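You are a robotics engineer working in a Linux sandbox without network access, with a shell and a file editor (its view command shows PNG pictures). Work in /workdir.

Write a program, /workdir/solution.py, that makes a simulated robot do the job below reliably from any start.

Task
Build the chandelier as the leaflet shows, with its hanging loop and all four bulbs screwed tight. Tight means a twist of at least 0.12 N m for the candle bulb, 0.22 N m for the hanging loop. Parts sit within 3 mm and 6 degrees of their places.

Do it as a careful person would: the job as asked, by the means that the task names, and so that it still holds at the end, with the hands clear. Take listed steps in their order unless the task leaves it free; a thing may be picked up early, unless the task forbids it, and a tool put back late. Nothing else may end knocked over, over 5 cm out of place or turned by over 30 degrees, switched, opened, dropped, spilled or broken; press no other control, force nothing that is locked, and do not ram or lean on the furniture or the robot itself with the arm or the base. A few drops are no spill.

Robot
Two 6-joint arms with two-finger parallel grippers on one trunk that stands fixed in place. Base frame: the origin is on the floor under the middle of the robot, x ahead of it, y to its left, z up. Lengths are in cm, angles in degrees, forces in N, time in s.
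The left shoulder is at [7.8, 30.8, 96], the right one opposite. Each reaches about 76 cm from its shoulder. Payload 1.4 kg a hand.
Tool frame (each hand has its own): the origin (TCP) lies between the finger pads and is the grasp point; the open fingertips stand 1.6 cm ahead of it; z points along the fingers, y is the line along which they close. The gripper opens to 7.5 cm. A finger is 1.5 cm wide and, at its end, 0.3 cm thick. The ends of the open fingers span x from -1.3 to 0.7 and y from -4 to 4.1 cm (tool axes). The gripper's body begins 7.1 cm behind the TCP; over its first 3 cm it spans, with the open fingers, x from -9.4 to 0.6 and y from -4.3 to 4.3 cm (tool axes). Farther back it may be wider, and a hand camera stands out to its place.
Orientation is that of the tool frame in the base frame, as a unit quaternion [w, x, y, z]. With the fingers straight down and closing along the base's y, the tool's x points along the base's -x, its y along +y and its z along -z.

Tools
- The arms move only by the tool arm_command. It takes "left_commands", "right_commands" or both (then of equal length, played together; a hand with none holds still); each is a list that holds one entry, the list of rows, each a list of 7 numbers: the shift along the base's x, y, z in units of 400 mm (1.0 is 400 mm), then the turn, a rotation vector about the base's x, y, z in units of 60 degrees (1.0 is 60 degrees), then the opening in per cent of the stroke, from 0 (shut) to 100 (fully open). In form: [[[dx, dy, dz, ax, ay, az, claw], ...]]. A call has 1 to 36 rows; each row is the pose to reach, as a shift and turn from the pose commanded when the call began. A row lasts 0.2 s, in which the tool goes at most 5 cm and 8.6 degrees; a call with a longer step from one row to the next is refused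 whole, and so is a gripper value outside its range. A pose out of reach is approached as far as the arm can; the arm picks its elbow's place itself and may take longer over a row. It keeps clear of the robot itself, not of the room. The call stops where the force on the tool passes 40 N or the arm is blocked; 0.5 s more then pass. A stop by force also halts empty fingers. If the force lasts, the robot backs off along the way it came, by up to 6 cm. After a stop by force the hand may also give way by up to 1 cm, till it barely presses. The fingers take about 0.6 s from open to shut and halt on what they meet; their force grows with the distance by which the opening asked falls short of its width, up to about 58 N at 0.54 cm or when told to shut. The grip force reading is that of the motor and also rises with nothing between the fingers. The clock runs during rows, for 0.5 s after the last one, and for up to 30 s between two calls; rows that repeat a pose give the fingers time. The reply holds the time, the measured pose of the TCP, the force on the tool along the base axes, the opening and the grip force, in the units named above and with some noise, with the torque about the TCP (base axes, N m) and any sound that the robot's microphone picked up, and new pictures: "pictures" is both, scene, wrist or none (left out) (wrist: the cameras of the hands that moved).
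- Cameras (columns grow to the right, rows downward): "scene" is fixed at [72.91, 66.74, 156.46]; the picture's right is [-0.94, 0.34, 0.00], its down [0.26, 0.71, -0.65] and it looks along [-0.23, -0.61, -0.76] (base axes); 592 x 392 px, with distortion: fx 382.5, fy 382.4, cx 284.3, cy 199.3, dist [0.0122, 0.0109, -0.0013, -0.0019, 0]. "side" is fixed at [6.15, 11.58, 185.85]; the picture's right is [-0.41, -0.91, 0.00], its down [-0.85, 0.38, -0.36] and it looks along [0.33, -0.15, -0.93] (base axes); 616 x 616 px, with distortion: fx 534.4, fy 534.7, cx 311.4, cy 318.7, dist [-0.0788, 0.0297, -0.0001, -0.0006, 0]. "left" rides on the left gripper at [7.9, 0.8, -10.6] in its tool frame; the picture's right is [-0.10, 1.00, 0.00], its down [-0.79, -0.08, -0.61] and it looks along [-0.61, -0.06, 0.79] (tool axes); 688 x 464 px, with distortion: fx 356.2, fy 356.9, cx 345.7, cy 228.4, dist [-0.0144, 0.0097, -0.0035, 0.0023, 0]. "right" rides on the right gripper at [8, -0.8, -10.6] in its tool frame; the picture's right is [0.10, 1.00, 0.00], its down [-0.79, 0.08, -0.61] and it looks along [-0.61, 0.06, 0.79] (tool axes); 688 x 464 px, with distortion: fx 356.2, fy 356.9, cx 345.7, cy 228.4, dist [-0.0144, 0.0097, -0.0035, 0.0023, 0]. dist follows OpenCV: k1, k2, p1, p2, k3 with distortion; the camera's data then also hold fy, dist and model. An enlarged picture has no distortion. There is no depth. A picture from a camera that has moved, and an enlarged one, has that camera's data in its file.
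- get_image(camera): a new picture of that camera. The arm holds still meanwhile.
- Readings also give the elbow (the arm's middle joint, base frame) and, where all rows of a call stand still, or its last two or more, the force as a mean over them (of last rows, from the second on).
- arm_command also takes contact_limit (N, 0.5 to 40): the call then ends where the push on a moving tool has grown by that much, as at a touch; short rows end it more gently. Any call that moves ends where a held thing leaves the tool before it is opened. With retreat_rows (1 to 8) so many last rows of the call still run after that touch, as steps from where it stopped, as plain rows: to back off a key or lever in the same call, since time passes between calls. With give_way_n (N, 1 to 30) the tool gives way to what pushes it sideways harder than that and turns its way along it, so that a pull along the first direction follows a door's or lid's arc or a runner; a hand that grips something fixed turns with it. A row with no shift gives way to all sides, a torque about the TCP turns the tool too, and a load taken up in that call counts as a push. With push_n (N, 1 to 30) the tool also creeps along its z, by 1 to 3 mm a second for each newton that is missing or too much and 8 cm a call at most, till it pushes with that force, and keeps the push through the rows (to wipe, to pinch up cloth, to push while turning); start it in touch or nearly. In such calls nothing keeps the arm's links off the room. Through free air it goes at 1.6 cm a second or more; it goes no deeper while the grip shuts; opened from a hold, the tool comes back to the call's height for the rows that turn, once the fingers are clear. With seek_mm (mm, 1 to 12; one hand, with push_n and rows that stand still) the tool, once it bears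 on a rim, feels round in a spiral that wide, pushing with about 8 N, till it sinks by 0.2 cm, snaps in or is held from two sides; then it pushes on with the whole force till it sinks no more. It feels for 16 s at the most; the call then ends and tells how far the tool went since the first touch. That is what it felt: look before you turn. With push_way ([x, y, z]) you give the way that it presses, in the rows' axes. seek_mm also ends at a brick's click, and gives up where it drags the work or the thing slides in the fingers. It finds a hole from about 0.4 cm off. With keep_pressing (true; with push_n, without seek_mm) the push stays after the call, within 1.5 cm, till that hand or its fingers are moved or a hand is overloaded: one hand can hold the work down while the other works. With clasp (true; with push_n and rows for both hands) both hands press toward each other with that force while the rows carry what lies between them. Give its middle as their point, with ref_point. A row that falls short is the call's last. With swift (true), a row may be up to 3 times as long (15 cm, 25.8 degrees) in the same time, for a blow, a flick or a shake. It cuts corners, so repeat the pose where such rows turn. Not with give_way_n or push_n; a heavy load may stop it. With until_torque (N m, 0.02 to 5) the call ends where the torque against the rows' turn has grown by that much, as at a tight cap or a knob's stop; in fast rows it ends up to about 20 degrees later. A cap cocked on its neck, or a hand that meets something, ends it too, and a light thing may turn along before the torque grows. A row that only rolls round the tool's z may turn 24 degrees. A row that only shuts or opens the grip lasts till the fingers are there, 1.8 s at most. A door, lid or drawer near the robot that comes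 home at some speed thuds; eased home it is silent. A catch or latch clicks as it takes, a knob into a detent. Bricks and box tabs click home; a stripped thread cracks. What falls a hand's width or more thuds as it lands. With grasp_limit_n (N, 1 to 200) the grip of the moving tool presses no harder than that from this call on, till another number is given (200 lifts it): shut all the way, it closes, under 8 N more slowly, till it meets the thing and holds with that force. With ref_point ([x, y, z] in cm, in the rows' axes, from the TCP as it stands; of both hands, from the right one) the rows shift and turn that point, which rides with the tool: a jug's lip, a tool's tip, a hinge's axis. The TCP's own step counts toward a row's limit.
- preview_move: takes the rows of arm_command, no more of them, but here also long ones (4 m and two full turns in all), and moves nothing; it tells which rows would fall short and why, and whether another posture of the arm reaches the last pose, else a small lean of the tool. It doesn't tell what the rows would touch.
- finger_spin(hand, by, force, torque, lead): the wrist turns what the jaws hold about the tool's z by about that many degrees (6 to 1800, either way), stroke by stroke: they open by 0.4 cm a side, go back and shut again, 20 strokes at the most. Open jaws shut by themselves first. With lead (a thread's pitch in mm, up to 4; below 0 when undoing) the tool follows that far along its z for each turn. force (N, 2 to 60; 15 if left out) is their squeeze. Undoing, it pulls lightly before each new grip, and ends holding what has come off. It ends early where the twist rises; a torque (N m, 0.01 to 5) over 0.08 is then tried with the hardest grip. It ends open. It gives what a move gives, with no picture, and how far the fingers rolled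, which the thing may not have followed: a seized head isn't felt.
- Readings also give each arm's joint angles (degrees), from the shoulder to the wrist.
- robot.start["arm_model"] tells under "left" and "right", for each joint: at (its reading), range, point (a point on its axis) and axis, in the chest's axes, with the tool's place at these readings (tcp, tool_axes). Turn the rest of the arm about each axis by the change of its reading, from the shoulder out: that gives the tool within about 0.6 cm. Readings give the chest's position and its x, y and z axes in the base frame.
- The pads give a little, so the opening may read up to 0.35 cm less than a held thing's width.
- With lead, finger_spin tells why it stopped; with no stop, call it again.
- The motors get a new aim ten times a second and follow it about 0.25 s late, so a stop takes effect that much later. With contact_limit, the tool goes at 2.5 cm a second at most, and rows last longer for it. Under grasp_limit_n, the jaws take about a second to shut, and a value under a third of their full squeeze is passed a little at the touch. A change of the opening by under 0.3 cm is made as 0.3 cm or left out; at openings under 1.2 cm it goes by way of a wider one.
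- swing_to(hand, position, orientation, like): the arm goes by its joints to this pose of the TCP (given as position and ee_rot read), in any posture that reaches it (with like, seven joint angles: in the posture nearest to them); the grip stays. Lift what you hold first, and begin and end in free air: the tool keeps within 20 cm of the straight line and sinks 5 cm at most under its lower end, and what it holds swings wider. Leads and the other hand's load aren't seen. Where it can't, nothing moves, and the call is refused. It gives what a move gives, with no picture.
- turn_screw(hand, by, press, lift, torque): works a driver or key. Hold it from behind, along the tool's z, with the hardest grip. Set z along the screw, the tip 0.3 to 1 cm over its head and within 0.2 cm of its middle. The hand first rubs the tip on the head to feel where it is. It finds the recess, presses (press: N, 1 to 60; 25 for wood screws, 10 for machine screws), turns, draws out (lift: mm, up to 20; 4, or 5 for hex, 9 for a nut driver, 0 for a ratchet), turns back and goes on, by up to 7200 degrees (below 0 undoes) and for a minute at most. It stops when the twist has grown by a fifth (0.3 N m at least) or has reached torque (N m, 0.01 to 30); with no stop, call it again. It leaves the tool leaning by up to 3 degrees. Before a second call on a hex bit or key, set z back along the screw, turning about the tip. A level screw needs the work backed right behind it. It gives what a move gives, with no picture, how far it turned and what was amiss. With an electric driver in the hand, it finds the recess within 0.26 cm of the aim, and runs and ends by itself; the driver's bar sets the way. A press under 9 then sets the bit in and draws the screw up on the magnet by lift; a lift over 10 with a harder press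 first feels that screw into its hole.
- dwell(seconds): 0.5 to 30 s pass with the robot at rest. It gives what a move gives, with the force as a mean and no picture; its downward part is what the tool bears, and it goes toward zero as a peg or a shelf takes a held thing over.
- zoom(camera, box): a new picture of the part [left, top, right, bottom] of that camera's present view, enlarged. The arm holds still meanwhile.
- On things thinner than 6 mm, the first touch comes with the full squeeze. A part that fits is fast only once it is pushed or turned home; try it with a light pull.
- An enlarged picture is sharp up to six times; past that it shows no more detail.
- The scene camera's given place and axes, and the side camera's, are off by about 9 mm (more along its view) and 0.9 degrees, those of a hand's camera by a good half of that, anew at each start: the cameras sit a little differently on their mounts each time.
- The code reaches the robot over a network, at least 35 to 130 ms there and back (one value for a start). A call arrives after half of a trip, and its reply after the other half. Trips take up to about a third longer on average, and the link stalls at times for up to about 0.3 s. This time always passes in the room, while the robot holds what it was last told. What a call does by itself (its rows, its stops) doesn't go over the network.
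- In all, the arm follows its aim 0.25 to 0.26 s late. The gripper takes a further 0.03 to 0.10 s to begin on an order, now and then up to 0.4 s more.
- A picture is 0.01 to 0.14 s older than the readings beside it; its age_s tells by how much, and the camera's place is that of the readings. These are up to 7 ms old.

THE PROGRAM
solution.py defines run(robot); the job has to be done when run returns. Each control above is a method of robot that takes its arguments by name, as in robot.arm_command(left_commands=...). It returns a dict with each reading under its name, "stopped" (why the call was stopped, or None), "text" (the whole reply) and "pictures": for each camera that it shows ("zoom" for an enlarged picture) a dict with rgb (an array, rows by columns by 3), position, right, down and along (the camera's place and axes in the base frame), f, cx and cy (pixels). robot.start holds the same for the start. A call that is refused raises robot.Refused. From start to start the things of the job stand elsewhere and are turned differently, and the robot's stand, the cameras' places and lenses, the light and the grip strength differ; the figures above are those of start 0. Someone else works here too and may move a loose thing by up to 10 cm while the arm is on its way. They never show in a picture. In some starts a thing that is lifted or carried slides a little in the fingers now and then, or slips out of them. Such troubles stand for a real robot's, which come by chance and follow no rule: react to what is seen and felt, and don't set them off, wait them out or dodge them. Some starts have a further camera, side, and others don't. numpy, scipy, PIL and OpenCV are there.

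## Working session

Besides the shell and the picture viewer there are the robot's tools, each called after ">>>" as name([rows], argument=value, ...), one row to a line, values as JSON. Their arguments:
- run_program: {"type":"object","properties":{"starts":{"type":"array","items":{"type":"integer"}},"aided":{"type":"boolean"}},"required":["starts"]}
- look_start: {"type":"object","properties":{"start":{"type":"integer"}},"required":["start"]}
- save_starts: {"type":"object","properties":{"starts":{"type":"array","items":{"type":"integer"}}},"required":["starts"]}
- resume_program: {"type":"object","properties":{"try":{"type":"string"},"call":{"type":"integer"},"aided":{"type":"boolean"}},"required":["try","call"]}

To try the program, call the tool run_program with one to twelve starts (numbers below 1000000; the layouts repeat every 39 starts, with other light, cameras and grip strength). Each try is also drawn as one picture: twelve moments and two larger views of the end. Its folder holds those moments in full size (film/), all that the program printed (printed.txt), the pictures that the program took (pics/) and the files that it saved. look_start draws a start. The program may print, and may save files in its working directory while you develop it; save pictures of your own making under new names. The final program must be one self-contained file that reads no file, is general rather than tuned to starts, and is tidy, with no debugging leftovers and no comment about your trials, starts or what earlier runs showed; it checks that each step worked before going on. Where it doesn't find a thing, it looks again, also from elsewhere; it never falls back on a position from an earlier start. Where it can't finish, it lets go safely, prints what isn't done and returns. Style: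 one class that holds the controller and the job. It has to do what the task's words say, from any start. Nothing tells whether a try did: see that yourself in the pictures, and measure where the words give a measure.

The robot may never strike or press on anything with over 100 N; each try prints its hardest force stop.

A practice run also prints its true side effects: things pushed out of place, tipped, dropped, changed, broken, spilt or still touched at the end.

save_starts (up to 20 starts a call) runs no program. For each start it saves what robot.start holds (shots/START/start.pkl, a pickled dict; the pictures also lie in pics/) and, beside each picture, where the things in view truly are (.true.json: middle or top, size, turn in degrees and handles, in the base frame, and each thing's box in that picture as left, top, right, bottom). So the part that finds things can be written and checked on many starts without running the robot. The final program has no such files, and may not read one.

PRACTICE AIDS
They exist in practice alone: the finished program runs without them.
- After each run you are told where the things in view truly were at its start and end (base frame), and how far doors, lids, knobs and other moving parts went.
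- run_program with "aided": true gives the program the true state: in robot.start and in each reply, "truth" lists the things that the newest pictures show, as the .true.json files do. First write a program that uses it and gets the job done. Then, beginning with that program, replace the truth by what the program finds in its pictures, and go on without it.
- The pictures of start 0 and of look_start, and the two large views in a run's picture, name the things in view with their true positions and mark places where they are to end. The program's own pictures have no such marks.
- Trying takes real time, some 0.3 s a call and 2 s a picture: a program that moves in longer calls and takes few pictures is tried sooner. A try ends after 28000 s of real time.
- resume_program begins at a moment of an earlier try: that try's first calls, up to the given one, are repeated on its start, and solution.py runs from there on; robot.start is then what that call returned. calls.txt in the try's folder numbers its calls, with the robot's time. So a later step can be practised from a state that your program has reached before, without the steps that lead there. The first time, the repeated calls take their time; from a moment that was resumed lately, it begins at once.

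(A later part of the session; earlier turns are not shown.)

```bash
cd /workdir; cat src/f_map.py src/g_room.py
```

```text
# ---------------------------------------------------------------- finding things

SLACK = np.array([0.05, 0.05, 0.05, 0.08, 0.08, 0.08])
TILE = 16.0


def camera_pose(hand, joints, errors, play):
    return true_tool(hand, joints, errors, play) @ nudge(MOUNT[hand], errors[15:])


def camera_slopes(view, errors):
    """The camera's pose for a view by the arm's errors, and how it changes with each of them."""
    frame = camera_pose(view.hand, view.joints, errors, view.play)
    changed = [camera_pose(view.hand, view.joints, errors + 1e-3 * step, view.play) for step in np.eye(len(errors))]
    turns = np.array(changed)[:, :3, :3] @ frame[:3, :3].T
    shifts = np.array(changed)[:, :3, 3] - frame[:3, 3]
    return frame, np.c_[shifts, np.degrees(turns[:, (2, 0, 1), (1, 2, 0)])].T / 1e-3


def block_view(view, things):
    """Tell a view what may hide things from it."""
    view.blockers = [Record(shape=hand_shape(view.opening), frame=view.frame @ inverse(view.mount))] + list(things)


def register(view, things, covariance):
    """Move a view's camera, as far as its covariance allows, till the known things lie on their edges."""
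    block_view(view, things)
    drawings = [(item, outline(view, item.shape, item.frame, item)) for item in things]
    if sum(len(drawn.pixels) for _, drawn in drawings) < 30:
        return
    points = np.vstack([carry(item.frame, drawn.points) for item, drawn in drawings])
    drawn = Record(pixels=project(view, points)[0], across=np.vstack([drawn.across for _, drawn in drawings]))
    start, prior = view.frame, np.linalg.inv(covariance)

    def pull_toward(offset, weight):
        lever = -leverage(view, points, drawn.across, view.frame[:3, 3])
        weighted = lever.T * weight
        step = np.linalg.solve(prior + weighted @ lever, weighted @ offset - prior @ gap(view.frame, start))
        view.frame = nudge(view.frame, step)
        drawn.pixels = project(view, points)[0]

    lever = leverage(view, points, drawn.across, start[:3, 3])
    reach = np.clip(4 * np.sqrt(((lever @ covariance) * lever).sum(1).mean()), 14, 90)
    shrink, centre, choices = 3 if reach > 30 else 2, drawn.pixels.mean(0), []
    for angle in np.arange(-int(reach / 18), int(reach / 18) + 1) * 1.6:
        spin = turn(Z * angle)[:2, :2]
        turned = Record(pixels=(drawn.pixels - centre) @ spin.T + centre, across=drawn.across @ spin.T)
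        shift, score = slide(view, turned, reach, shrink)
        choices.append((score, turned.pixels + shift))
    target = max(choices, key=lambda choice: choice[0])[1]
    for _ in range(2):
        pull_toward(((target - drawn.pixels) * drawn.across).sum(1), 5 / len(points))
    for pixels in (9, 7, 6, 5, 4, 4, 3, 3, 2, 2):
        offset, weight = snap(view, drawn, pixels)
        pull_toward(offset, weight / pixels ** 2)


def trace(view, things, play=0):
    """Note in a view where it shows the edges of the things, and how well; each may be off by play pixels."""
    block_view(view, things)
    view.traces = []
    for item in things:
        drawn = outline(view, item.shape, item.frame, item)
        if drawn.share > 0.15 and len(drawn.pixels) >= 12 and drawn.scale > 4.5:
            if play:
                drawn.pixels += slide(view, drawn, play, 1)[0]
            offset, weight = snap(view, drawn, 2.5)
            view.traces.append(Record(item=item, points=drawn.points, across=drawn.across, weight=weight,
                                      lines=(drawn.pixels * drawn.across).sum(1) + offset,
                                      support=support(view, drawn), share=drawn.share * min(1, drawn.scale / 9)))


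def rate(views, things):
    """Rate each thing by the support that it has over the views."""
    for item in things:
        traces = [(t.support, t.share) for view in views for t in view.traces if t.item is item]
        supports, shares = np.reshape(traces, (-1, 2)).T
        item.sightings = shares.sum()
        item.rating = supports @ shares / (shares.sum() + 0.05)


def adjust(views, things, errors, rounds=3):
    """Bring the arms' errors, the views' cameras and the things' places into agreement with the traced edges.

    Returns the covariance of each arm's errors."""
    count = len(ERROR_MEAN)
    arms = {hand: np.arange(count) + count * k for k, hand in enumerate(SIDE)}
    places = {id(item): 2 * count + 6 * len(views) + 3 * k + np.arange(3) for k, item in enumerate(things)}
    size = 2 * count + 6 * len(views) + 3 * len(things)
    for later in range(rounds):
        stiffness, pull = np.eye(size) * 1e-2, np.zeros(size)

        def add(index, lever, weight, miss):
            stiffness[np.ix_(index, index)] += (lever.T * weight) @ lever
            pull[index] += (lever.T * weight) @ miss

        for hand, index in arms.items():
            add(index, np.eye(count), ERROR_SPREAD ** -2, ERROR_MEAN - errors[hand])
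        for k, view in enumerate(views):
            camera = 2 * count + 6 * k + np.arange(6)
            expected, slopes = camera_slopes(view, errors[view.hand])
            miss = gap(view.frame, expected)
            doubt = 1 + np.mean((miss / SLACK) ** 2) / 4 * (later > 0)
            add(np.r_[arms[view.hand], camera], np.c_[slopes, -np.eye(6)], SLACK ** -2 / doubt, miss)
            for t in view.traces:
                if id(t.item) in places and t.support > 0.15:
                    points = carry(t.item.frame, t.points)
                    miss = t.lines - (project(view, points)[0] * t.across).sum(1)
                    own = leverage(view, points, t.across, t.item.frame[:3, 3])[:, (0, 1, 5)]
                    own[:, 2] *= not is_round(t.item.kind, t.item.frame)
                    weight = t.weight * min(1, 40 / len(points)) / (1 + (miss / 1.5) ** 2)
                    lever = np.c_[-leverage(view, points, t.across, view.frame[:3, 3]), own]
                    add(np.r_[camera, places[id(t.item)]], lever, weight, miss)
        step = np.linalg.solve(stiffness, pull)
        for hand, index in arms.items():
            errors[hand] = errors[hand] + step[index]
        for k, view in enumerate(views):
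            view.frame = nudge(view.frame, step[2 * count + 6 * k:][:6])
        for item in things:
            x, y, yaw = step[places[id(item)]]
            item.frame = nudge(item.frame, np.array([x, y, 0, 0, 0, yaw]))
    held = np.linalg.inv(stiffness[:size - 3 * len(things), :size - 3 * len(things)])
    return {hand: held[np.ix_(index, index)] for hand, index in arms.items()}


def open_field(view):
    """A view's edges at about five pixels a cm, without those on or next to its blockers."""
    shrink = 2 if view.frame[2, 3] > TABLE + 26 else 3
    field = edge_field(view, shrink)
    v, u = np.mgrid[0:view.size[1]:6, 0:view.size[0]:6] + 2.5
    rays = np.c_[(np.c_[u.ravel(), v.ravel()] - view.centre) / view.f, np.ones(u.size)]
    free = in_sight(view, carry(view.frame, rays * 150), border=-6).reshape(u.shape).astype(np.float32)
    free = cv2.resize(cv2.erode(free, np.ones((3, 3))), None, fx=6 / shrink, fy=6 / shrink)
    return field * free[:field.shape[0], :field.shape[1], None], shrink


def wood_share(view, points):
    """The share of the points in a view's picture that lie on the table's colour."""
    pixels = project(view, points[in_sight(view, points)])[0]
    return sample(wood(view), pixels[None] / 4).mean() if len(pixels) > 3 else 0.0


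def looks_right(view, item):
    """Whether a thing has the table around it and the lightness of its kind, or is too hidden to tell."""
    drawn = outline(view, item.shape, item.frame, item)
    if drawn.share < 0.4:
        return True
    around = ring(item.shape.radius + 2, 0, 24)[:, :3] + np.r_[middle_of(item)[:2], TABLE]
    light = tones(view)[..., 0]
    table = np.median(light[2::4, 2::4][wood(view)[:light.shape[0] // 4, :light.shape[1] // 4] > 0.5])
    inside = np.median(sample(light, (drawn.pixels - 0.3 * drawn.scale * drawn.across)[None]))
    return wood_share(view, around) > 0.25 and item.kind.tone[0] < inside / table < item.kind.tone[1]


def guesses(views, things, wanted, centres, least):
    """Likely poses for the wanted (kind, rest) pairs in the tiles around the centres, where no known thing is."""
    fields = [open_field(view) for view in views]
    busy = [cv2.GaussianBlur(field[..., 0], (0, 0), 6) for field, _ in fields]
    grid = np.c_[np.mgrid[-TILE / 2:TILE / 2:0.5, -TILE / 2:TILE / 2:0.5].reshape(2, -1).T, np.zeros(int(2 * TILE) ** 2)]
    found = []
    for centre in centres:
        centre = np.r_[centre[:2], TABLE]
        useful, worth = [], np.zeros(len(grid), bool)
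        for view, (field, shrink), edges in zip(views, fields, busy):
            ray = centre - view.frame[:3, 3]
            pixels = project(view, centre + grid + 1.5 * Z)[0][None]
            lively = sample(edges, pixels / shrink, cv2.BORDER_CONSTANT)[0] > 0.06
            on_wood = sample(wood(view), pixels / 4, cv2.BORDER_CONSTANT).mean()
            if length(ray) < 66 and -ray[2] > 0.5 * length(ray) and lively.any() and on_wood > 0.1:
                useful.append((on_wood / length(ray), view, field, shrink))
                worth |= lively
        useful = sorted(useful, key=lambda entry: -entry[0])[:4]
        worth &= (clearances((centre + grid + Z)[:, None], np.zeros(1), things) > 0.9).all(1)
        for sort, rest in wanted if worth.any() else ():
            span = sort.yaws or (0, sort.period if is_upright(rest) else 360)
            yaws = [0] if is_round(sort, rest) else np.arange(*span, min(15, 45 / sort.shape.radius))
            frames = [pose(centre, turn(Z * yaw)) @ rest for yaw in yaws]
            scores = []
            for frame in frames:
                value, sight = sum(np.array(evidence(*entry[1:], sort.shape, frame, grid[worth])) for entry in useful)
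                scores.append(value / (sight + 0.3) * (sight > 0.45))
            scores, shifts = np.array(scores), grid[worth]
            for _ in range(3):
                turned, shifted = np.unravel_index(scores.argmax(), scores.shape)
                if scores[turned, shifted] > least:
                    found.append(thing(sort, pose(shifts[shifted]) @ frames[turned]))
                    found[-1].rating = scores[turned, shifted]
                    scores[:, np.linalg.norm(shifts - shifts[shifted], axis=1) < 2.5] = 0
    return found


def views_of(views, item, count=4):
    """The nearest views that show a thing."""
    good = [view for view in views if in_sight(view, carry(item.frame, item.shape.skin[::3]), item).mean() > 0.3]
    return sorted(good, key=lambda view: length(view.frame[:3, 3] - middle_of(item)))[:count]


def polish(views, item, spread=ON_TABLE, play=0.0):
    """Fit a thing closely. It is also tried turned and, if it lies on its side, shifted and end for end."""
    frames = [item.frame]
    if item.kind is HUB and rating_of(views, item.shape, item.frame, item)[1] > 0.5:
        frames += [spun(item.frame, middle_of(item), angle) for angle in (-36, -24, -12, 12, 24, 36)]
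    if not is_upright(item.frame) and item.kind.yaws is None:
        along = unit(item.frame[:3, 2] * (1, 1, 0))
        frames += [pose(along * shift) @ spun(item.frame, middle_of(item), angle)
                   for angle, shift in ((-12, 0), (12, 0), (0, -0.8), (0, 0.8), (180, -0.4), (180, 0.4))]
    item.frame, item.rating, item.sightings = best_fit(views, item.shape, frames, spread, COARSE + FINE[3:6], item, play=play)


def discover(views, things, wanted, centres, least):
    """Things of the wanted (kind, rest) pairs that the views show besides the known ones, the best first."""
    for view in views:
        block_view(view, things)
    rough = sorted(guesses(views, things, wanted, centres, 0.45 * least), key=lambda item: -item.rating)
    if any(sort is BULB for sort, _ in wanted):
        rough += [thing(BULB, raised(block.frame @ hole, BLOCK_TOP - PIN), block)
                  for block in things if block.kind is BLOCK for hole in BLOCK_HOLES]
    found = []
    for item in rough:
        good = views_of(views, item)
        if good and (item.holder or sum(other.kind is item.kind for other, _ in found) < item.kind.count + 2):
            item.frame, item.rating, item.sightings = best_fit(good, item.shape, [item.frame], ON_TABLE, COARSE)
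            if item.rating * min(1, item.sightings / 0.8) > 0.75 * least:
                polish(good, item)
            if item.rating * min(1, item.sightings / 0.8) > least and looks_right(good[0], item):
                found.append((item, good))
    kept = []
    for item, good in sorted(found, key=lambda entry: -entry[0].rating * entry[0].shape.radius ** 0.2):
        for view in good:
            block_view(view, list(things) + kept)
        apart = all(overlap(item, other) < 0.35 for other in list(things) + kept)
        if apart and rating_of(good, item.shape, item.frame)[1] > 0.65 * item.sightings:
            kept.append(item)
    return kept


def wood_votes(views, points):
    """For a grid of points: 1 where the views show wood, -1 where they show something else, 0 where unseen."""
    votes = np.zeros(points.shape[:2])
    for view in views:
        seen = in_sight(view, points.reshape(-1, 3)).reshape(votes.shape)
        votes += seen * (2 * sample(wood(view), project(view, points)[0] / 4 - 0.375) - 1)
    return np.clip(votes, -1, 1)


def table_bounds(views):
    """The near edge and the two ends of the table."""
    xs, ys = np.arange(8.0, 56.0), np.arange(-90.0, 90.0)
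    votes = wood_votes(views, np.dstack([*np.meshgrid(xs, ys, indexing="ij"), np.full((len(xs), len(ys)), TABLE)])) - 0.05
    along = np.cumsum(votes[xs > 30].sum(0))
    right, left = along[ys < 0].argmin(), (ys < 0).sum() + along[ys >= 0].argmax()
    near = np.cumsum(votes[:, right:left].sum(1)).argmin()
    return Record(near=xs[near] + 0.5, right=ys[right] + 0.5, left=ys[left] + 0.5, top=TABLE)


def find_leaflet(views, things):
    """The leaflet, if it shows. Its edges give its plane, and the wood beside it gives its two ends."""
    centres = [(x, y) for x in (58, 58 + TILE) for y in np.arange(-1.5, 2) * TILE]
    found = discover(views, things, [(LEAFLET, LEAFLET.rests[0])], centres, 0.2)[:1]
    for leaflet in found:
        for view in views:
            block_view(view, things)
        shifts = np.arange(-45, 45.1, 0.5)
        votes = wood_votes(views, carry(leaflet.frame, [[(0, y, z) for y in shifts] for z in (1, 2, 3)])).sum(0)
        leaflet.frame = leaflet.frame @ pose(Y * shifts[np.convolve(votes, np.ones(4 * 21 + 1), "same").argmin()])
        polish(views_of(views, leaflet), leaflet, play=0.8)
    return found
# ---------------------------------------------------------------- room to move

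# Balls (x, y, z, radius) that fill the links. A finger's are in rows: z, radius, first x, last x, count.
FINGER_ROWS = ((1.3, 0.2, -0.45, 0.45, 2), (0.6, 0.27, -1.15, 0.45, 3), (-0.3, 0.35, -1.85, 0.35, 3),
               (-1.4, 0.45, -2.8, 0.25, 3), (-2.8, 0.75, -3.8, 0.0, 3), (-4.5, 1.1, -5.6, -0.4, 3), (-5.8, 1.35, -8.2, -0.7, 4))
BODY_BALLS = ([(x, y, -8.3, 1.5) for x in (-8, -5.7, -3.2, -0.9) for y in (-3, -1, 1, 3)]
              + [(-4.45, 0, -11.5, 3.1), (-4.45, 0, -15.5, 3.1), (-8.3, 0, -10.2, 1.6), (8.3, 0, -12, 2.5)]
              + [(x, 0, -12.5, 0.9) for x in (1, 3, 5)])
LINK_BALLS = (np.array([(0, 0, UPPER_ARM, 5.0)]), np.array([(x, 0, 6, 4.8) for x in (0, 6, 12, 18)], float),
              np.array([(0, 0, 0, 4.6), (3, 0, -WRIST, 3.9), (7, 0, -WRIST, 3.9)]))
PARK = np.array([-45.0, -35.0, 115.0, 75.0, 90.0, 0.0])
YAWS, TILTS = np.arange(-180, 180, 15.0), np.arange(-150, 151, 7.5)


def hand_balls(opening):
    fingers = [(x, side * (opening / 2 + radius), z, radius) for z, radius, first, last, count in FINGER_ROWS
               for x in np.linspace(first, last, count) for side in (1, -1)]
    balls = np.array(fingers + BODY_BALLS)
    balls[:, 3] += 0.04 * np.maximum(-balls[:, 2], 0)
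    return balls


def arm_balls(hand, joints, errors, tool_balls):
    """Centres and radii of the balls of an arm for each row of joint readings."""
    frames = foot_error(hand, errors) @ np.array(links(hand, joints + joint_errors(hand, joints, errors, 0.0)))
    balls = (*LINK_BALLS, tool_balls)
    centres = [some[:, :3] @ frame[:, :3, :3].transpose(0, 2, 1) + frame[:, None, :3, 3] for frame, some in zip(frames, balls)]
    return np.concatenate(centres, 1), np.vstack(balls)[:, 3]


def clearances(centres, radii, obstacles):
    """For each row of balls, the room between them and each obstacle."""
    result = np.full((len(centres), len(obstacles)), FIELD_REACH)
    points = centres.reshape(-1, 3)
    squares, sizes = (points ** 2).sum(1), np.tile(radii, len(centres))
    for k, item in enumerate(obstacles):
        middle = middle_of(item)
        near = np.flatnonzero(squares - 2 * points @ middle + middle @ middle < (item.shape.radius + sizes + 4) ** 2)
        if len(near):
            room = np.full(len(points), FIELD_REACH)
            room[near] = distance_to(item.shape, carry(inverse(item.frame), points[near])) - sizes[near]
            result[:, k] = room.reshape(len(centres), -1).min(1)
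    return result


def trunk_for(hand):
    """The robot as this hand has to avoid it: its plate, mast and the arms' feet, and the other arm at rest."""
    centres, radii = arm_balls(OTHER[hand], PARK[None], ERROR_MEAN, hand_balls(STROKE))
    blocks = [((-30, -44, 60), (15.5, 44, 90)), ((-8, -6, 90), (6, 6, 190)),
              ((centres[0] - radii[:, None]).min(0), (centres[0] + radii[:, None]).max(0))]
    blocks += [(foot(side) - (5.5, 5.5, 6), foot(side) + (5.5, 5.5, 5)) for side in SIDE]
    shape = union(*[hull(list(itertools.product(*zip(*block)))) for block in blocks])
    return Record(shape=shape, frame=np.eye(4))


def grasps_of(sort):
    """The ways to hold a kind, by grip, tilt and yaw: the tool's pose in the thing's frame, and what each costs.

    Where the tip lies aside of the grip, the fingers should close along that line: so the camera sees the tip."""
    if sort.grasps is None:
        axes = aim(YAWS[None, :], TILTS[:, None])
        tools = np.array([poses(np.array(point) - ahead * axes[..., 2], axes) for point, ahead, _ in sort.grips])
        balls = hand_balls(sort.grips[0][2])
        balls[-len(BODY_BALLS):, 3] += 0.9
        centres = balls[:, :3] @ np.swapaxes(tools[..., :3, :3], -1, -2) + tools[..., None, :3, 3]
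        room = (distance_to(sort.shape, centres.reshape(-1, 3)).reshape(centres.shape[:-1]) - balls[:, 3]).min(-1)
        costs = np.minimum((TILTS[:, None] / 45) ** 2, 4) + 0.2 * np.arange(len(tools))[:, None, None]
        costs = costs + 0.4 * sort.grips[0][0][0] * np.cos(np.radians(YAWS)) ** 2
        sort.grasps = Record(tools=tools, costs=np.where(room > -0.3, costs, np.inf), width=sort.grips[0][2])
    return sort.grasps


def hover_over(item):
    """How far the hand rises from a thing till its fingers are clear of it."""
    top = carry(item.frame, item.shape.skin)[:, 2].max()
    return float(np.clip(top - carry(item.frame, item.kind.grips[0][0])[2] + 2.8, 4.5, 7.5))


def joint_steps(hand, start, end, stride):
    """Joint angles from start to end, so close that the tool goes a stride (cm) or twice as many degrees at most."""
    tools = links(hand, np.linspace(start, end, 9))[3]
    shift = np.linalg.norm(np.diff(tools[:, :3, 3], axis=0), axis=1).max()
    cosine = ((tools[1:, :3, :3] * tools[:-1, :3, :3]).sum((1, 2)).min() - 1) / 2
    count = 8 * max(shift, np.degrees(np.arccos(min(cosine, 1))) / 2) / stride
    return np.linspace(start, end, int(count) + 2)[1:]


def find_way(hand, start, goal, free, random):
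    """Joint angles to pass between two postures, such that free() holds all along; None if there is no way."""
    def grow(tree, target):
        """Extend the tree's nearest branch toward a target. Returns whether it has got there."""
        branch = min(tree, key=lambda branch: length((branch[-1] - target) * (1, 1, 0.9, 0.5, 0.4, 0.3)))
        steps = joint_steps(hand, branch[-1], target, 0.9)
        count = np.r_[free(steps), False].argmin()
        if count == len(steps) or count > 2:
            tree.append(branch + [target if count == len(steps) else steps[2 * count // 3]])
        return count == len(steps)

    trees = [[start]], [[goal]]
    if grow(trees[0], goal):
        return [goal]
    for attempt in range(500):
        tree, other = trees[attempt % 2], trees[1 - attempt % 2]
        near = tree[random.integers(len(tree))][-1]
        stray = random.normal((0, -0.7, -0.3, 0.3, 0, 0), (0.8, 1, 1.3, 1, 0.6, 1.0)) * random.choice((1.5, 4, 8, 14))
        known = len(tree)
        pull = max(0, random.uniform(-0.5, 0.4)) * (other[0][0] - near)
        grow(tree, np.clip(near + pull + stray, LOWEST + 2, HIGHEST - 2))
        if len(tree) > known and grow(other, tree[-1][-1]):
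            way = trees[0][-1] + trees[1][-1][-2::-1]
            break
    else:
        return None
    for _ in range(8 * len(way)):
        first, last = np.sort(random.uniform(-0.3, len(way) - 0.7, 2).clip(0, len(way) - 1))
        ends = [np.array([np.interp(at, range(len(way)), angles) for angles in np.transpose(way)]) for at in (first, last)]
        if np.ceil(last) - np.floor(first) > 1 and free(joint_steps(hand, *ends, 0.9)).all():
            way = way[:int(np.ceil(first))] + ends + way[int(last) + 1:]
    return way[1:]
```

```bash
cd /workdir; cat src/h_control.py src/i_look.py
```

```text
# ---------------------------------------------------------------- the job

SURVEY = np.array([(9, 13, 99, 52, 51, 105), (-8, 26, 89, 74, 36, 70), (-23, 29, 73, 77, 51, 99), (-21, 29, 65, 71, 78, 109),
                   (21, 41, 40, 77, 101, 107), (26, 34, 63, 52, 92, -80), (32, -2, 122, 53, 141, -85),
                   (74, 0, 116, 79, 129, -74), (8, -24, 131, 58, 130, -103), (-21, 12, 85, 67, 112, -50)], float)
MARGIN, FLIGHT, HOVER = 2.4, 8.5, 2.0
TIPPING = 7.0
# A sweep into a seat at four moments: the share of the tipping, the way ahead and the depth (cm), and the push (N).
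SWEEP = ((1.0, 1.0, 0.0, 0.0), (-0.2, 0.1, 0.05, 0.0), (0.2, 0.3, 0.6, 0.7), (0.3, 1.8, 1.0, 0.0))
NO_FORCE = np.zeros(3)


class Setback(Exception):
    """A step has not worked and has to be planned anew."""


class Builder:
    """Controls the two arms and builds the chandelier with them."""

    def __init__(self, robot):
        self.robot, self.state = robot, dict(robot.start)
        self.random = np.random.default_rng(0)
        self.arms = {hand: Record(errors=ERROR_MEAN.copy(), aimed=self.read(hand), sides=np.zeros(6), play=0.0,
                                  opening=self.state[hand + "_opening"], item=None, held=None, source=None,
                                  parked=False, clear=0.0, trunk=trunk_for(hand),
                                  lens=view_of(robot.start["pictures"][hand]))
                     for hand in SIDE}
        self.table = Record(near=0.0, right=-56.0, left=56.0, top=TABLE + 14)
        self.things, self.hub, self.site, self.steps = [], None, None, leaflet_steps()
        self.setbacks, self.seats_in_doubt = 0, False

    # ------------------------------------------------------------ moving

    def call(self, control, **arguments):
        reply = getattr(self.robot, control)(**arguments)
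        self.state.update({name: value for name, value in reply.items() if name != "pictures"})
        return reply

    def read(self, hand):
        w, x, y, z = self.state[hand + "_ee_rot"]
        return pose(self.state[hand + "_position"], Rotation.from_quat([x, y, z, w]).as_matrix())

    def joints(self, hand):
        return joints_for(hand, self.read(hand))

    def tool(self, hand):
        return true_tool(hand, self.joints(hand), self.arms[hand].errors, self.arms[hand].play)

    def send(self, hand, tools, **options):
        """Command a list of poses, one a row. Returns why the arm was stopped, if it was."""
        arm = self.arms[hand]
        arm.parked = False
        for first in range(0, len(tools), 36):
            part = tools[first:first + 36]
            rows = [[*(gap(tool, arm.aimed) / ([40] * 3 + [60] * 3)).tolist(), 100 * float(arm.opening) / STROKE] for tool in part]
            stopped = self.call("arm_command", **{hand + "_commands": [rows]}, **options)["stopped"]
            arm.aimed = self.read(hand) if stopped or "seek_mm" in options else part[-1]
            if arm.item:
                arm.item.frame = self.tool(hand) @ arm.held
            if stopped:
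                return stopped
        return None

    def follow(self, hand, path, force=None, stride=4.7, hold=0, **options):
        """Take the joints along a path, in free air or with the held thing's tip exerting a force (N)."""
        arm, path = self.arms[hand], np.array(path)
        start = last = self.joints(hand)
        sides = []
        for joints in path:
            moving = np.abs(joints - last) > 0.04
            arm.sides, last = np.where(moving, np.sign(joints - last), arm.sides), np.where(moving, joints, last)
            sides.append(arm.sides)
        loads = [(np.zeros(3), NO_FORCE if force is None else force)]
        if arm.item:
            sort = arm.item.kind
            loads = [(carry(arm.held, sort.tip), loads[0][1]), (carry(arm.held, sort.shape.middle), sort.weight * Z)]
        tools = [arm.aimed]
        for tool in links(hand, joint_commands(hand, path, np.array(sides), loads))[3]:
            step = gap(tool, tools[-1])
            count = int(max(length(step[:3]) / stride, length(step[3:]) / 8.3)) + 1
            tools += [nudge(tools[-1], step * (k + 1) / count) for k in range(count)]
        stopped = self.send(hand, tools[1:] + tools[-1:] * hold, **options)
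        slews = np.r_[start[0], path[:-2, 0] if not stopped else (), self.joints(hand)[0]]
        for change in np.diff(slews):
            arm.play = float(np.clip(arm.play + change / arm.errors[14], -1, 1))
        if stopped and not options:
            raise Setback(f"the {hand} arm was stopped: {stopped}")
        if force is None:
            miss = gap(self.read(hand), links(hand, path[-1])[3])
            arm.aimed = nudge(arm.aimed, 0.35 * miss / max(1, length(miss[:3])))
        return stopped

    def readings(self, hand, tools):
        """Joint readings for true tool poses that are passed in this order."""
        arm = self.arms[hand]
        change = readings_for(hand, tools[-1], arm.errors, arm.play)[0] - self.joints(hand)[0]
        return readings_for(hand, tools, arm.errors, np.sign(change) if abs(change) > 0.1 else arm.play)

    def glide(self, hand, goal, pace=1.5, **how):
        """Move the tool straight to a pose, by the pace (cm) a row."""
        start = self.tool(hand)
        step = gap(goal, start)
        count = int(max(length(step[:3]) / pace, length(step[3:]) / 6)) + 1
        path = self.readings(hand, np.array([nudge(start, step * (k + 1) / count) for k in range(count)]))
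        if joint_room(path).min() < min(-1.5, joint_room(self.joints(hand)) - 0.5):
            raise Setback(f"the {hand} arm cannot reach its aim")
        return self.follow(hand, path, **how)

    def rise(self, hand, height):
        """Lift the tool straight by the height, or as far as the arm reaches."""
        tools = np.array([raised(self.tool(hand), lift) for lift in np.linspace(height, 0, 12)[:-1]])
        reachable = joint_room(readings_for(hand, tools, self.arms[hand].errors)) > 0
        if reachable.any():
            self.glide(hand, tools[reachable.argmax()])

    def draw_back(self, hand):
        """Rise again to the height from which the hand has come down."""
        height = self.arms[hand].clear - self.tool(hand)[2, 3]
        if height > 0.6:
            self.rise(hand, height)

    def grip(self, hand, opening, squeeze=200):
        self.arms[hand].opening = min(opening, STROKE)
        self.send(hand, [self.arms[hand].aimed], grasp_limit_n=squeeze)
        return self.state[hand + "_opening"]

    def travel(self, hand, goal, opening=None):
        """Take an arm round everything to a pose or posture, with the other arm at rest."""
        arm = self.arms[hand]
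        if goal is not PARK:
            self.park(OTHER[hand])
        start = self.joints(hand)
        goal = goal if np.ndim(goal) == 1 else self.readings(hand, goal[None])[0]
        now = self.state[hand + "_opening"]
        opening = arm.opening if opening is None else min(opening, STROKE)
        balls = [hand_balls(now)] + ([hand_balls(opening)[:-len(BODY_BALLS)]] if abs(opening - now) > 0.5 and not arm.item else [])
        if arm.item:
            skin = carry(arm.held, arm.item.shape.skin)
            balls[1:] = [np.c_[skin, np.full(len(skin), 0.2)]]
        balls, obstacles, ends = np.vstack(balls), self.others(arm.item), np.array([start, goal])
        at_ends, places = self.rooms(hand, ends, balls, obstacles), links(hand, ends)[3][:, :3, 3]
        margins = np.r_[FLIGHT, np.full(at_ends.shape[1] - 1, MARGIN)]

        def free(joints, care):
            """The room that is needed grows with the distance from either end, and a load stays over the table."""
            tcp = links(hand, joints)[3][:, :3, 3]
            away = np.linalg.norm(tcp[:, None] - places, axis=2)[..., None]
            needed = np.minimum(at_ends, 0.7 * at_ends) - 0.1 + margins * care ** 2 * away / 20
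            over_table = tcp[:, 0] > min(self.table.near + 5, places[:, 0].min() - 3) if arm.item else True
            return (self.rooms(hand, joints, balls, obstacles) > np.minimum(needed.min(1), care * margins)).all(1) & over_table

        for care in (1.0, 0.7, 0.4):
            way = find_way(hand, start, goal, functools.partial(free, care=care), self.random)
            if way:
                break
        else:
            raise Setback(f"there is no free way for the {hand} arm")
        path = np.vstack([joint_steps(hand, one, other, 1.0) for one, other in zip([start] + way, way)])
        chosen = [0]
        while chosen[-1] < len(path) - 1:
            chosen.append(min(chosen[-1] + int(np.clip(min(chosen[-1] + 2, len(path) - chosen[-1]) / 2, 1, 4)), len(path) - 1))
        arm.opening, arm.clear = opening, 0.0
        self.follow(hand, path[chosen])
        arm.clear = self.tool(hand)[2, 3]

    def park(self, hand):
        if not self.arms[hand].parked:
            self.travel(hand, PARK)
            self.arms[hand].parked = True
    # ------------------------------------------------------------ looking

    def look(self, hand, at=None, half=5.0):
        """A view by a hand's camera: the whole picture, or an enlarged one that spans half (cm) round a point."""
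        arm = self.arms[hand]
        if at is None:
            picture = self.call("get_image", camera=hand)["pictures"][hand]
        else:
            lens = arm.lens
            lens.frame = camera_pose(hand, self.joints(hand), arm.errors, arm.play)
            pixel, depth = project(lens, at)
            span = lens.size * min(half * lens.f / depth / lens.size[1], 0.5)
            pixel = np.clip(pixel, span, lens.size - span)
            picture = self.call("zoom", camera=hand, box=[round(v) for v in np.r_[pixel - span, pixel + span]])["pictures"]["zoom"]
        view = view_of(picture)
        view.hand, view.play, view.opening = hand, arm.play, self.state[hand + "_opening"]
        view.joints, view.mount = joints_for(hand, view.frame @ inverse(MOUNT[hand])), nudge(MOUNT[hand], arm.errors[15:])
        view.frame = camera_pose(hand, view.joints, arm.errors, arm.play)
        block_view(view, self.things)
        return view

    def look_at(self, point, distance=30.0, hands=SIDE):
        """Take a camera to some place from which it sees a point from about this distance, and look."""
        choices = []
        for hand in hands:
            axes = aim(self.random.uniform(-180, 180, 300), self.random.uniform(-25, 55, 300))
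            rays = axes @ unit([-0.31, 0, 0.95]) * distance * self.random.uniform(0.8, 1.3, (300, 1))
            tools = poses(point - rays - axes @ MOUNT[hand][:3, 3], axes)
            costs = self.stand_costs(hand, tools, [0], self.arms[hand].opening, self.things, 2.0)
            costs += 6 * np.abs(unit(rays)[:, 2] + 0.88) + self.random.uniform(0, 1, 300) + self.arms[hand].parked
            choices.append((costs.min(), hand, tools[costs.argmin()]))
        cost, hand, tool = min(choices, key=lambda choice: choice[0])
        if np.isinf(cost):
            return None
        self.travel(hand, tool)
        return self.look(hand)

    def missing(self, sorts=AT_START):
        """The kinds of which not all are known."""
        return [sort for sort in sorts if sum(item.kind is sort for item in self.things) < sort.count]

    def search(self, views, sorts, least, centres=None, fallen=False):
        """Add the missing things of these kinds that the views show."""
        wanted = [(sort, rest) for sort in self.missing(sorts) for rest in sort.rests + sort.fallen * fallen]
        if centres is None:
            centres = list(itertools.product(np.arange(22, 80, TILE), np.arange(-64, 70, TILE)))
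        for item in discover(views, self.things, wanted, centres, least) if wanted else ():
            if self.missing([item.kind]):
                self.things.append(item)

    def comb(self, sorts, near, fallen=False):
        """Look all over the table, beginning near a point, till no thing of these kinds is missing."""
        xs = np.arange(self.table.near + 9, 75, 18)
        spots = [np.array([x, y, TABLE]) for x in xs for y in np.linspace(self.table.right + 10, self.table.left - 10, 6)]
        views = []
        for spot in [np.r_[near[:2], TABLE]] * 2 + sorted(spots, key=lambda spot: length(spot - near)):
            view = self.look_at(spot) if self.missing(sorts) else None
            if view:
                views = views[-1:] + [view]
                self.search([view], sorts, 0.48, fallen=fallen)
                self.search(views, sorts, 0.4, [spot], fallen)
        return not self.missing(sorts)

    def survey(self):
        """Look over the table with both hands: this finds the things and tells the errors of the arms."""
        views, errors = [], {hand: arm.errors for hand, arm in self.arms.items()}
        covariance = {hand: np.diag(ERROR_SPREAD ** 2) for hand in SIDE}
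        for hand, posture in itertools.product(SIDE, SURVEY):
            self.travel(hand, posture, 0.0)
            view = self.look(hand)
            slopes = camera_slopes(view, errors[hand])[1]
            register(view, self.things, slopes @ covariance[hand] @ slopes.T + np.diag((3 * SLACK) ** 2))
            views.append(view)
            for stage in range(2):
                trace(view, self.things, 7)
                covariance = adjust(views, self.things, errors)
                rate(views, self.things)
                self.things = [item for item in self.things if item.rating > 0.33]
                if not stage:
                    self.search([view], AT_START, 0.48)
            view.maps.clear()
            self.arms[hand].errors = errors[hand]
        for play in (5, 0):
            for view in views:
                trace(view, self.things, play)
            adjust(views, self.things, errors)
            for item in self.things if play else ():
                polish(views_of(views, item), item)
        for hand in SIDE:
            self.arms[hand].errors = errors[hand]
        rate(views, self.things)
        self.things = [item for item in self.things if item.rating > 0.33]
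        self.search(views, AT_START, 0.36)
        self.things += find_leaflet(views, self.things)
        for view in views:
            block_view(view, self.things)
        self.table = table_bounds(views)
        self.comb(AT_START, np.array([40.0, 0.0, TABLE]))
        for full in [item for item in self.things if item.kind is FULL_RACK]:
            rack = thing(RACK, full.frame)
            self.things = [item for item in self.things if item is not full] + [rack]
            self.things += [thing(ARM, rack.frame @ place, rack) for place in RACK_PLACES]
        self.hub = next((item for item in self.things if item.kind is HUB), None)
        return True

    def forget(self, item):
        self.things = [other for other in self.things if other is not item]

    def sight_loose(self, hand, item):
        """Look at a loose thing from where the hand is and bring its place up to date. Returns whether it is there."""
        view, before = self.look(hand), item.frame
        share = outline(view, item.shape, before, item).share
        polish([view], item, (1.0, 1.0, 0.1, 0.3, 0.3, 10.0), play=1.0)
        if item.rating > 0.4 and item.sightings > min(0.25, 0.6 * share):
            return True
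        item.frame = before
        self.forget(item)
        centres = [middle_of(item)[:2] + TILE * np.array(tile) for tile in itertools.product((-0.5, 0.5), repeat=2)]
        self.search([view], [item.kind], 0.42, centres, True)
        self.comb([item.kind], middle_of(item), True)
        return False

    def sight_held(self, hand, views):
        """Measure in some views how the hand holds its thing. Returns whether they show it."""
        arm = self.arms[hand]
        grip = np.array(arm.item.kind.grips[0][0], float)
        pivot = carry(arm.held, grip)
        inner = [Record(**{**vars(view), "frame": view.mount}) for view in views]
        for view in inner:
            block_view(view, [])
        for angles, play in (((0, -7, 7), 0.6), ((-40, -28, -16, 0, 16, 28, 40), 1.5)):
            starts = [pose(pivot, turn(Y * angle)) @ pose(-pivot) @ arm.held for angle in angles]
            held, rating, _ = best_fit(inner, arm.item.shape, starts, IN_HAND, pivot=grip, play=play)
            if rating > 0.3:
                arm.held, arm.item.frame = held, self.tool(hand) @ held
                return True
        return False

    def group(self, base=None):
        """A base with all that sits on it; for the hub, the whole chandelier."""
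        base = base or self.hub
        return [base] + [item for item in self.things if item.seat and (base is self.hub or self.base_of(item.seat) is base)]

    def base_of(self, place):
        return place.base.part if place.base else self.hub

    def sight_base(self, views, base, point, turns=(0,), play=0.8):
        """Measure in some views where the hub or an arm stands, most closely near a point.

        Returns its pose as these views have it, or None if they show that it is not there."""
        group, back = self.group(base), inverse(base.frame)
        whole = union(*[moved(item.shape, back @ item.frame) for item in group])
        for view in views:
            block_view(view, [item for item in self.things if not any(item is member for member in group)])
        frame, pivot, share = base.frame, carry(back, point), outline(views[0], whole, base.frame).share
        if share > 0.12:
            starts = [spun(frame, point, angle) for angle in turns]
            frame, rating, _ = best_fit(views, whole, starts, (0.6, 0.6, 0.15, 0.3, 0.3, 2.0), COARSE[2:] + FINE[3:],
                                        pivot=pivot, play=play * (share > 0.25))
            if rating < 0.33:
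                return None
            level = pose(np.r_[carry(frame, pivot)[:2], point[2]], turn(Z * heading(frame[:3, 0]))) @ pose(-pivot)
            for item in group:
                item.frame = level @ back @ item.frame
        for view in views:
            block_view(view, self.things)
        return fit(views, base.shape, frame, (0.06, 0.06, 0.04, 0.05, 0.05, 0.3), FINE[3:], base, pivot)

    def find_chandelier(self):
        """Look for the chandelier where it has got to, and then for each of its arms."""
        for play in (3.0, 6.0, 11.0, 11.0):
            view = self.look_at(self.hub.frame[:3, 3] + 4 * Z, 34)
            if view and self.sight_base([view], self.hub, self.hub.frame[:3, 3], np.arange(-45, 45, 5), play) is not None:
                for place in (place for place in self.steps[0] if place.part):
                    self.sight_base([view], place.part, middle_of(place.part))
                return
        raise Setback("the chandelier is not where it stood")

    def height_of(self, view, item):
        """How far above its seat a view shows a part; None if it does not show it there."""
        place, base = item.seat, self.base_of(item.seat)
        item.seat = None
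        frame = self.sight_base([view], base, middle_of(item))
        item.seat = place
        if frame is None:
            return None
        seated = pose((frame @ place.frame)[:3, 3], item.frame[:3, :3])
        starts = [raised(seated, lift) for lift in np.arange(0, min(place.mouth, 5.0), 0.5)]
        spread = (0.06, 0.06, 0.5, 1.0, 1.0, 2.0 if place.kind is ARM else 15.0)
        found, rating, share = best_fit([view], item.shape, starts, spread, FINE, item, pivot=np.zeros(3))
        if rating < 0.3 or share < 0.15:
            return None
        axes = turn(Z * heading(found[:3, 0]))
        item.frame = pose(self.seat_pose(place)[:3, 3] + found[:3, 3] - seated[:3, 3], axes)
        return found[2, 3] - seated[2, 3]

    def inspect(self, item, expected=0.0):
        """How far above its seat a part is. Unless the first look shows what is expected, more are taken."""
        heights = []
        for attempt in range(4):
            hand = min(SIDE, key=lambda hand: self.arms[hand].parked)
            view = self.look_at(middle_of(item), 24) if attempt else self.look(hand)
            height = self.height_of(view, item) if view else None
            heights += [] if height is None else [height]
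            if len(heights) > 1 or heights and abs(heights[0] - expected) < 0.2:
                return min(heights, key=lambda height: abs(height - expected))
            if attempt == 1 and not heights:
                self.find_chandelier()
        return heights[0] if heights else None
```

```bash
cd /workdir; cat src/j_plan.py
```

```text
    # ------------------------------------------------------------ planning

    def rooms(self, hand, joints, tool_balls, obstacles):
        """For each posture, the room that the arm has to the table's top, to its ends and to each obstacle."""
        arm, table = self.arms[hand], self.table
        centres, radii = arm_balls(hand, joints, arm.errors, tool_balls)
        ends = np.minimum(centres[..., 1] - table.right, table.left - centres[..., 1]) + 1.5
        return np.c_[(centres[..., 2] - table.top - radii).min(1), (ends - radii).min(1),
                     clearances(centres, radii, [arm.trunk, *obstacles])]

    def stand_costs(self, hand, tools, lifts, opening, obstacles, least=0.3, costs=0.0):
        """What it costs the hand to be at each pose, at each of the lifts above it: infinite where it cannot."""
        costs = np.broadcast_to(costs, tools.shape[:-2]).astype(float).ravel()
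        flat, balls = tools.reshape(-1, 4, 4), hand_balls(min(opening, STROKE))
        postures = np.zeros((len(lifts), len(flat), 6))
        for lift, joints in zip(lifts, postures):
            some = np.isfinite(costs)
            joints[some] = readings_for(hand, raised(flat[some], lift), self.arms[hand].errors)
            room = joint_room(joints[some])
            costs[some] += np.where(room > 2, 3 * np.exp(-np.abs(room) / 7) / len(lifts), np.inf)
        for joints in postures:
            some = np.isfinite(costs)
            if some.any():
                rooms = self.rooms(hand, joints[some], balls, obstacles) - least
                rooms[:, 0] += 0.2
                crowding = np.exp(-np.abs(rooms) / 0.6) @ np.r_[1.0, np.full(rooms.shape[1] - 1, 3.0)]
                costs[some] += np.where(rooms.min(1) > 0, crowding, np.inf)
        return costs.reshape(tools.shape[:-2])

    def pick_costs(self, hand, item, frames, obstacles):
        """For a thing at each of these poses: the cost of each grasp, and the opening that it takes."""
        grasps = grasps_of(item.kind)
        tools = frames[..., None, None, None, :, :] @ grasps.tools
        steep = np.where(tools[..., 2, 2] < -0.5, grasps.costs, np.inf)
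        costs, openings = np.full(steep.shape, np.inf), np.zeros(steep.shape)
        for extra, least, penalty in ((2.4, 0.3, 0.0), (1.1, 0.3, 1.0), (0.6, -0.15, 8.0)):
            open_to = np.where(costs > penalty + 1.5, steep + penalty, np.inf)
            if penalty < 2 or costs.min() > penalty:
                these = self.stand_costs(hand, tools, (0, hover_over(item)), grasps.width + extra, obstacles, least, open_to)
                costs, openings = np.minimum(costs, these), np.where(these < costs, grasps.width + extra, openings)
        return costs, openings

    def ease(self, item, obstacles):
        """The cost of the best grasp of a thing by either hand."""
        return min(self.pick_costs(hand, item, item.frame, obstacles)[0].min() for hand in SIDE)

    def seat_costs(self, hand, place, frame, obstacles):
        """For a seat at this pose and each grasp: the cost, the drop, and the yaw by which the part is turned there."""
        grasps = grasps_of(place.kind)
        tools, opening = frame @ grasps.tools, grasps.width + 1.2
        sensible = np.isfinite(grasps.costs).any(-1, keepdims=True) & (np.abs(TILTS[:, None]) <= 90)
        above = self.stand_costs(hand, tools, [place.mouth + HOVER], opening, obstacles, costs=np.where(sensible, 0, np.inf))
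        costs = np.array([self.stand_costs(hand, tools, [drop], opening, obstacles, costs=above) + 0.25 * drop
                          for drop in place.drops])
        costs, drops = costs.min(0), np.array(place.drops)[costs.argmin(0)]
        if place.kind is ARM:
            return costs, drops, np.zeros(costs.shape)
        best = np.broadcast_to(costs.argmin(-1)[..., None], costs.shape)
        return np.take_along_axis(costs, best, -1), np.take_along_axis(drops, best, -1), YAWS[best] - YAWS

    def others(self, item):
        return [other for other in self.things if other is not item]

    def seat_pose(self, place, site=None):
        """Where a seat is, or would be with the hub at a site."""
        if site is None:
            return self.base_of(place).frame @ place.frame
        return (site @ place.base.frame if place.base else site) @ place.frame

    def built(self, site, sort=None):
        """The chandelier at a site as it stands when the turn of this kind has come."""
        steps = itertools.takewhile(lambda step: step[0].kind is not sort, self.steps)
        return [thing(HUB, site)] + [thing(place.kind, self.seat_pose(place, site)) for step in steps for place in step]

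    def choose(self, places):
        """The best way to bring a loose part to one of these empty seats, such that the others stay possible."""
        sort = places[0].kind
        loose = [item for item in self.things if item.kind is sort and not item.seat]
        plans = [[Record(cost=np.inf, item=item, seat=place) for place in places] for item in loose]
        for hand in SIDE:
            picks = [self.pick_costs(hand, item, item.frame, self.others(item)) for item in loose]
            fixed = [item for item in self.things if item.kind is not sort or item.seat]
            for column, place in enumerate(places if any(np.isfinite(pick[0]).any() for pick in picks) else ()):
                costs, drops, yaws = self.seat_costs(hand, place, self.seat_pose(place), fixed)
                for row, (pick, openings) in enumerate(picks):
                    total = pick + costs + 0.3 * self.arms[hand].parked
                    total += self.setbacks * (self.random.uniform(0, 1.5, len(YAWS)) + self.random.uniform())
                    best, plan = np.unravel_index(total.argmin(), total.shape), plans[row][column]
                    if total[best] < plan.cost:
                        vars(plan).update(cost=total[best], hand=hand, grasp=grasps_of(sort).tools[best],
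                                          opening=openings[best], drop=drops[best], yaw=yaws[best])
        pairs = zip(*linear_sum_assignment([[min(plan.cost, 40) for plan in row] for row in plans]))
        return min((plans[row][column] for row, column in pairs), key=lambda plan: plan.cost)

    def choose_spot(self, item, places, site, reserved=()):
        """The best way to set a part down elsewhere, from where it can be brought to one of the seats."""
        sort, grasps = item.kind, grasps_of(item.kind)
        later = [other for other in self.others(item) if other is not self.hub and not other.seat] + self.built(site, sort)
        around = later + self.group()
        fixed = [other for other in later if other.kind is not sort]
        picks = {hand: self.pick_costs(hand, item, item.frame, self.others(item)) for hand in SIDE}
        usable = {hand: np.min([self.seat_costs(hand, place, self.seat_pose(place, site), fixed)[0] for place in places], 0)
                  for hand in SIDE}
        hands = [hand for hand in SIDE if np.isfinite(picks[hand][0]).any()]
        rest = min(sort.rests + sort.fallen, key=lambda rest: abs(rest[2, 2] - item.frame[2, 2]))
        turns = about(2, [0.0] if is_round(sort, rest) else YAWS)
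        grid = np.mgrid[self.table.near + 7:62:2.0, self.table.right + 9:self.table.left - 9:2.0].reshape(2, -1).T
        grid = np.c_[grid, np.full(len(grid), TABLE)]
        size = np.linalg.norm(carry(rest, sort.shape.skin)[:, :2], axis=1).max()
        room = clearances(grid[:, None] + 2 * Z, np.array([size]), [*around, *reserved, *self.built(site)]).min(1)
        reach = {hand: np.linalg.norm(grid - foot(hand) * (1, 1, 0) - TABLE * Z, axis=1) for hand in SIDE}
        worth = np.where(room > 1.2, 4 * np.exp(-np.abs(room) / 2), np.inf) + np.linalg.norm(grid - middle_of(item), axis=1) / 40
        for some in (hands, [hand for hand in SIDE if np.isfinite(usable[hand]).any()]):
            worth += np.min([((reach[hand] - 38) / 14) ** 4 for hand in some] or [np.inf], 0)
        best = Record(cost=np.inf)
        for count in range(24):
            spot = worth.argmin()
            if np.isinf(worth[spot]) or best.cost < 6 + count / 2 and count > 3:
                break
            frames = poses(grid[spot], turns) @ rest
            there = {hand: self.pick_costs(hand, item, frames, around)[0] for hand in SIDE}
            onward = np.min([(there[hand] + usable[hand]).reshape(len(frames), -1).min(1) for hand in SIDE], 0)
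            for hand in hands:
                put = there[hand] if sort.period else there[hand].min(-1, keepdims=True)
                total = picks[hand][0] + put + np.minimum(onward, 30)[:, None, None, None] + worth[spot]
                index = np.unravel_index(total.argmin(), total.shape)
                if total[index] < best.cost:
                    spin = 0 if sort.period else YAWS[there[hand][index[:3]].argmin()] - YAWS[index[3]]
                    best = Record(cost=total[index], item=item, hand=hand, grasp=grasps.tools[index[1:]],
                                  opening=picks[hand][1][index[1:]], holder=None,
                                  goal=frames[index[0]] @ pose(axes=turn(Z * spin)))
            worth[np.linalg.norm(grid - grid[spot], axis=1) < 5] = np.inf
        return best

    def choose_strokes(self, sort, frame, obstacles):
        """The hand and tilt that turn a standing part about its axis best, and the yaws that the strokes may take."""
        (point, ahead, width), best = sort.grips[0], Record(cost=np.inf)
        yaws, opening = np.arange(0, 360, 5.0), 2 * np.abs(sort.shape.skin[:, :2]).max() + 1.6
        tilts = np.array([0.0, -8, 8, -16, 16, -25, 25, -35, 35])
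        axes = aim(yaws, tilts[:, None])
        tools = poses(carry(frame, point) - ahead * axes[..., 2], axes)
        for hand in SIDE:
            low = self.stand_costs(hand, tools, [0], opening, obstacles, 0.5)
            entries = self.stand_costs(hand, tools, [4.5], opening, obstacles, costs=low)
            for tilt, costs, entry in zip(tilts, low, entries):
                order = np.roll(np.arange(len(yaws)), -np.isinf(costs).argmax())
                for possible, run in itertools.groupby(order, lambda k: np.isfinite(costs[k])):
                    run = list(run)
                    cost = 100 / len(run) + abs(tilt) / 10 + 0.2 * entry[run].min() + 0.3 * self.arms[hand].parked
                    if possible and len(run) > 8 and cost < best.cost:
                        best = Record(cost=cost, hand=hand, tilt=tilt, opening=opening, low=yaws[run[0]],
                                      high=yaws[run[0]] + 5 * (len(run) - 1), entry=yaws[run[0]] + 5 * entry[run].argmin())
        return best

    def choose_slide(self, site):
        """The best way to slide the hub to a site, and the poses that it passes."""
        hub, best = self.hub, Record(cost=np.inf)
        fixed = [item for item in self.others(hub) if item.kind is ARM or not item.kind.grips]
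        step = gap(site, hub.frame)
        for hand in SIDE:
            pick, openings = self.pick_costs(hand, hub, hub.frame, self.others(hub))
            for angle in wrap(step[5], 90) + np.array([-90, 0, 90]):
                frames = np.array([nudge(hub.frame, np.r_[step[:2], 0, 0, 0, angle] * share) for share in np.linspace(0, 1, 5)])
                total = pick + abs(angle) / 60
                for frame in frames[1:]:
                    total = self.stand_costs(hand, frame @ grasps_of(HUB).tools, (0, 3), 3.4, fixed, 1.0, total)
                index = np.unravel_index(total.argmin(), total.shape)
                if total[index] < best.cost:
                    best = Record(cost=total[index], item=hub, hand=hand, grasp=grasps_of(HUB).tools[index],
                                  opening=openings[index], goal=frames[-1])
        return best

    def choose_site(self):
        """Where to build: clear of what is fixed, within easy reach, and with little to be moved for it."""
        hub, arms = self.hub, self.steps[0]
        x, y, yaw = np.mgrid[self.table.near + 9:52:1.5, -27:27.1:1.5, 0:90:15].reshape(3, -1)
        sites = np.vstack([hub.frame[None], poses(np.c_[x, y, np.full(len(x), TABLE)], about(2, yaw))])
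        spokes = np.array([place.frame[:3, 0] for place in arms])
        balls = np.vstack([(0, 0, 2, 5.2), np.c_[8 * spokes + 4 * Z, [1.5] * 4], np.c_[12.6 * spokes + 3 * Z, [2.7] * 4]])
        centres = balls[:, :3] @ sites[:, :3, :3].transpose(0, 2, 1) + sites[:, None, :3, 3]
        way = sites[:, :3, 3] - hub.frame[:3, 3]
        lane = hub.frame[:3, 3] + 2 * Z + way[:, None] * np.linspace(0.1, 1, 8)[:, None]
        around = self.others(hub)
        movable = np.array([bool(item.kind.grips) and item.kind is not ARM for item in around])
        room, lane_room = clearances(centres, balls[:, 3], around), clearances(lane, np.full(8, 5.2), around)
        lane_room[0] = FIELD_REACH
        tubes = centres[:, 5:, :2]
        reach = np.array([np.linalg.norm(tubes - foot(hand)[:2], axis=2) for hand in SIDE])
        rack = next(item for item in self.things if item.kind is ARM)
        rack_hand = int(rack.frame[1, 3] < 0)
        edge = tubes[..., 0].min(1) - self.table.near
        slack = np.r_[0.0, np.ones(len(x))]
        costs = ((np.maximum(reach.min(0) - 41, 0) / 4) ** 2).sum(1) + ((np.maximum(reach[rack_hand] - 48, 0) / 5) ** 2).sum(1)
        costs += (np.maximum(24 - tubes[..., 0], 0) ** 2).sum(1) / 12 + 3 * np.exp(-np.abs(room[:, ~movable].min(1)) / 1.5)
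        costs += (np.minimum(room - 1.5, lane_room - 1.2)[:, movable] < 0).sum(1) + slack * (3 + np.linalg.norm(way, axis=1) / 20)
        costs[(edge < 1.3 + 1.5 * slack) | (room[:, ~movable].min(1) < 0.5 + slack) | (lane_room[:, ~movable].min(1) < 0.3)] = np.inf
        fixed = [item for item, loose in zip(around, movable) if not loose]
        best = Record(cost=np.inf, start=None)
        for _ in range(12):
            index = costs.argmin()
            if costs[index] >= best.cost:
                break
            site, cost = sites[index], costs[index]
            costs[(np.linalg.norm(way - way[index], axis=1) < 2.5) & (np.abs(wrap(np.r_[1e3, yaw] - np.r_[1e3, yaw][index], 90)) < 16) & (slack == slack[index])] = np.inf
            built = self.built(site)
            for place in (place for step in self.steps for place in step if np.isfinite(cost)):
                frame = self.seat_pose(place, site)
                if place.kind is ARM:
                    seats = self.seat_costs(list(SIDE)[rack_hand], place, frame, fixed + built[:1])[0]
                    cost += 0.2 * (seats + grasps_of(ARM).costs).min()
                elif place.twist:
                    standing = [item for item in built + fixed if length(item.frame[:3, 3] - frame[:3, 3]) > 0.1]
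                    cost += 0.2 * self.choose_strokes(place.kind, frame, standing).cost
            slide = self.choose_slide(site) if index and np.isfinite(cost) else None
            if cost < best.cost and (not slide or np.isfinite(slide.cost)):
                best = Record(cost=cost, frame=site, start=hub.frame, stays=not index)
        return best
```

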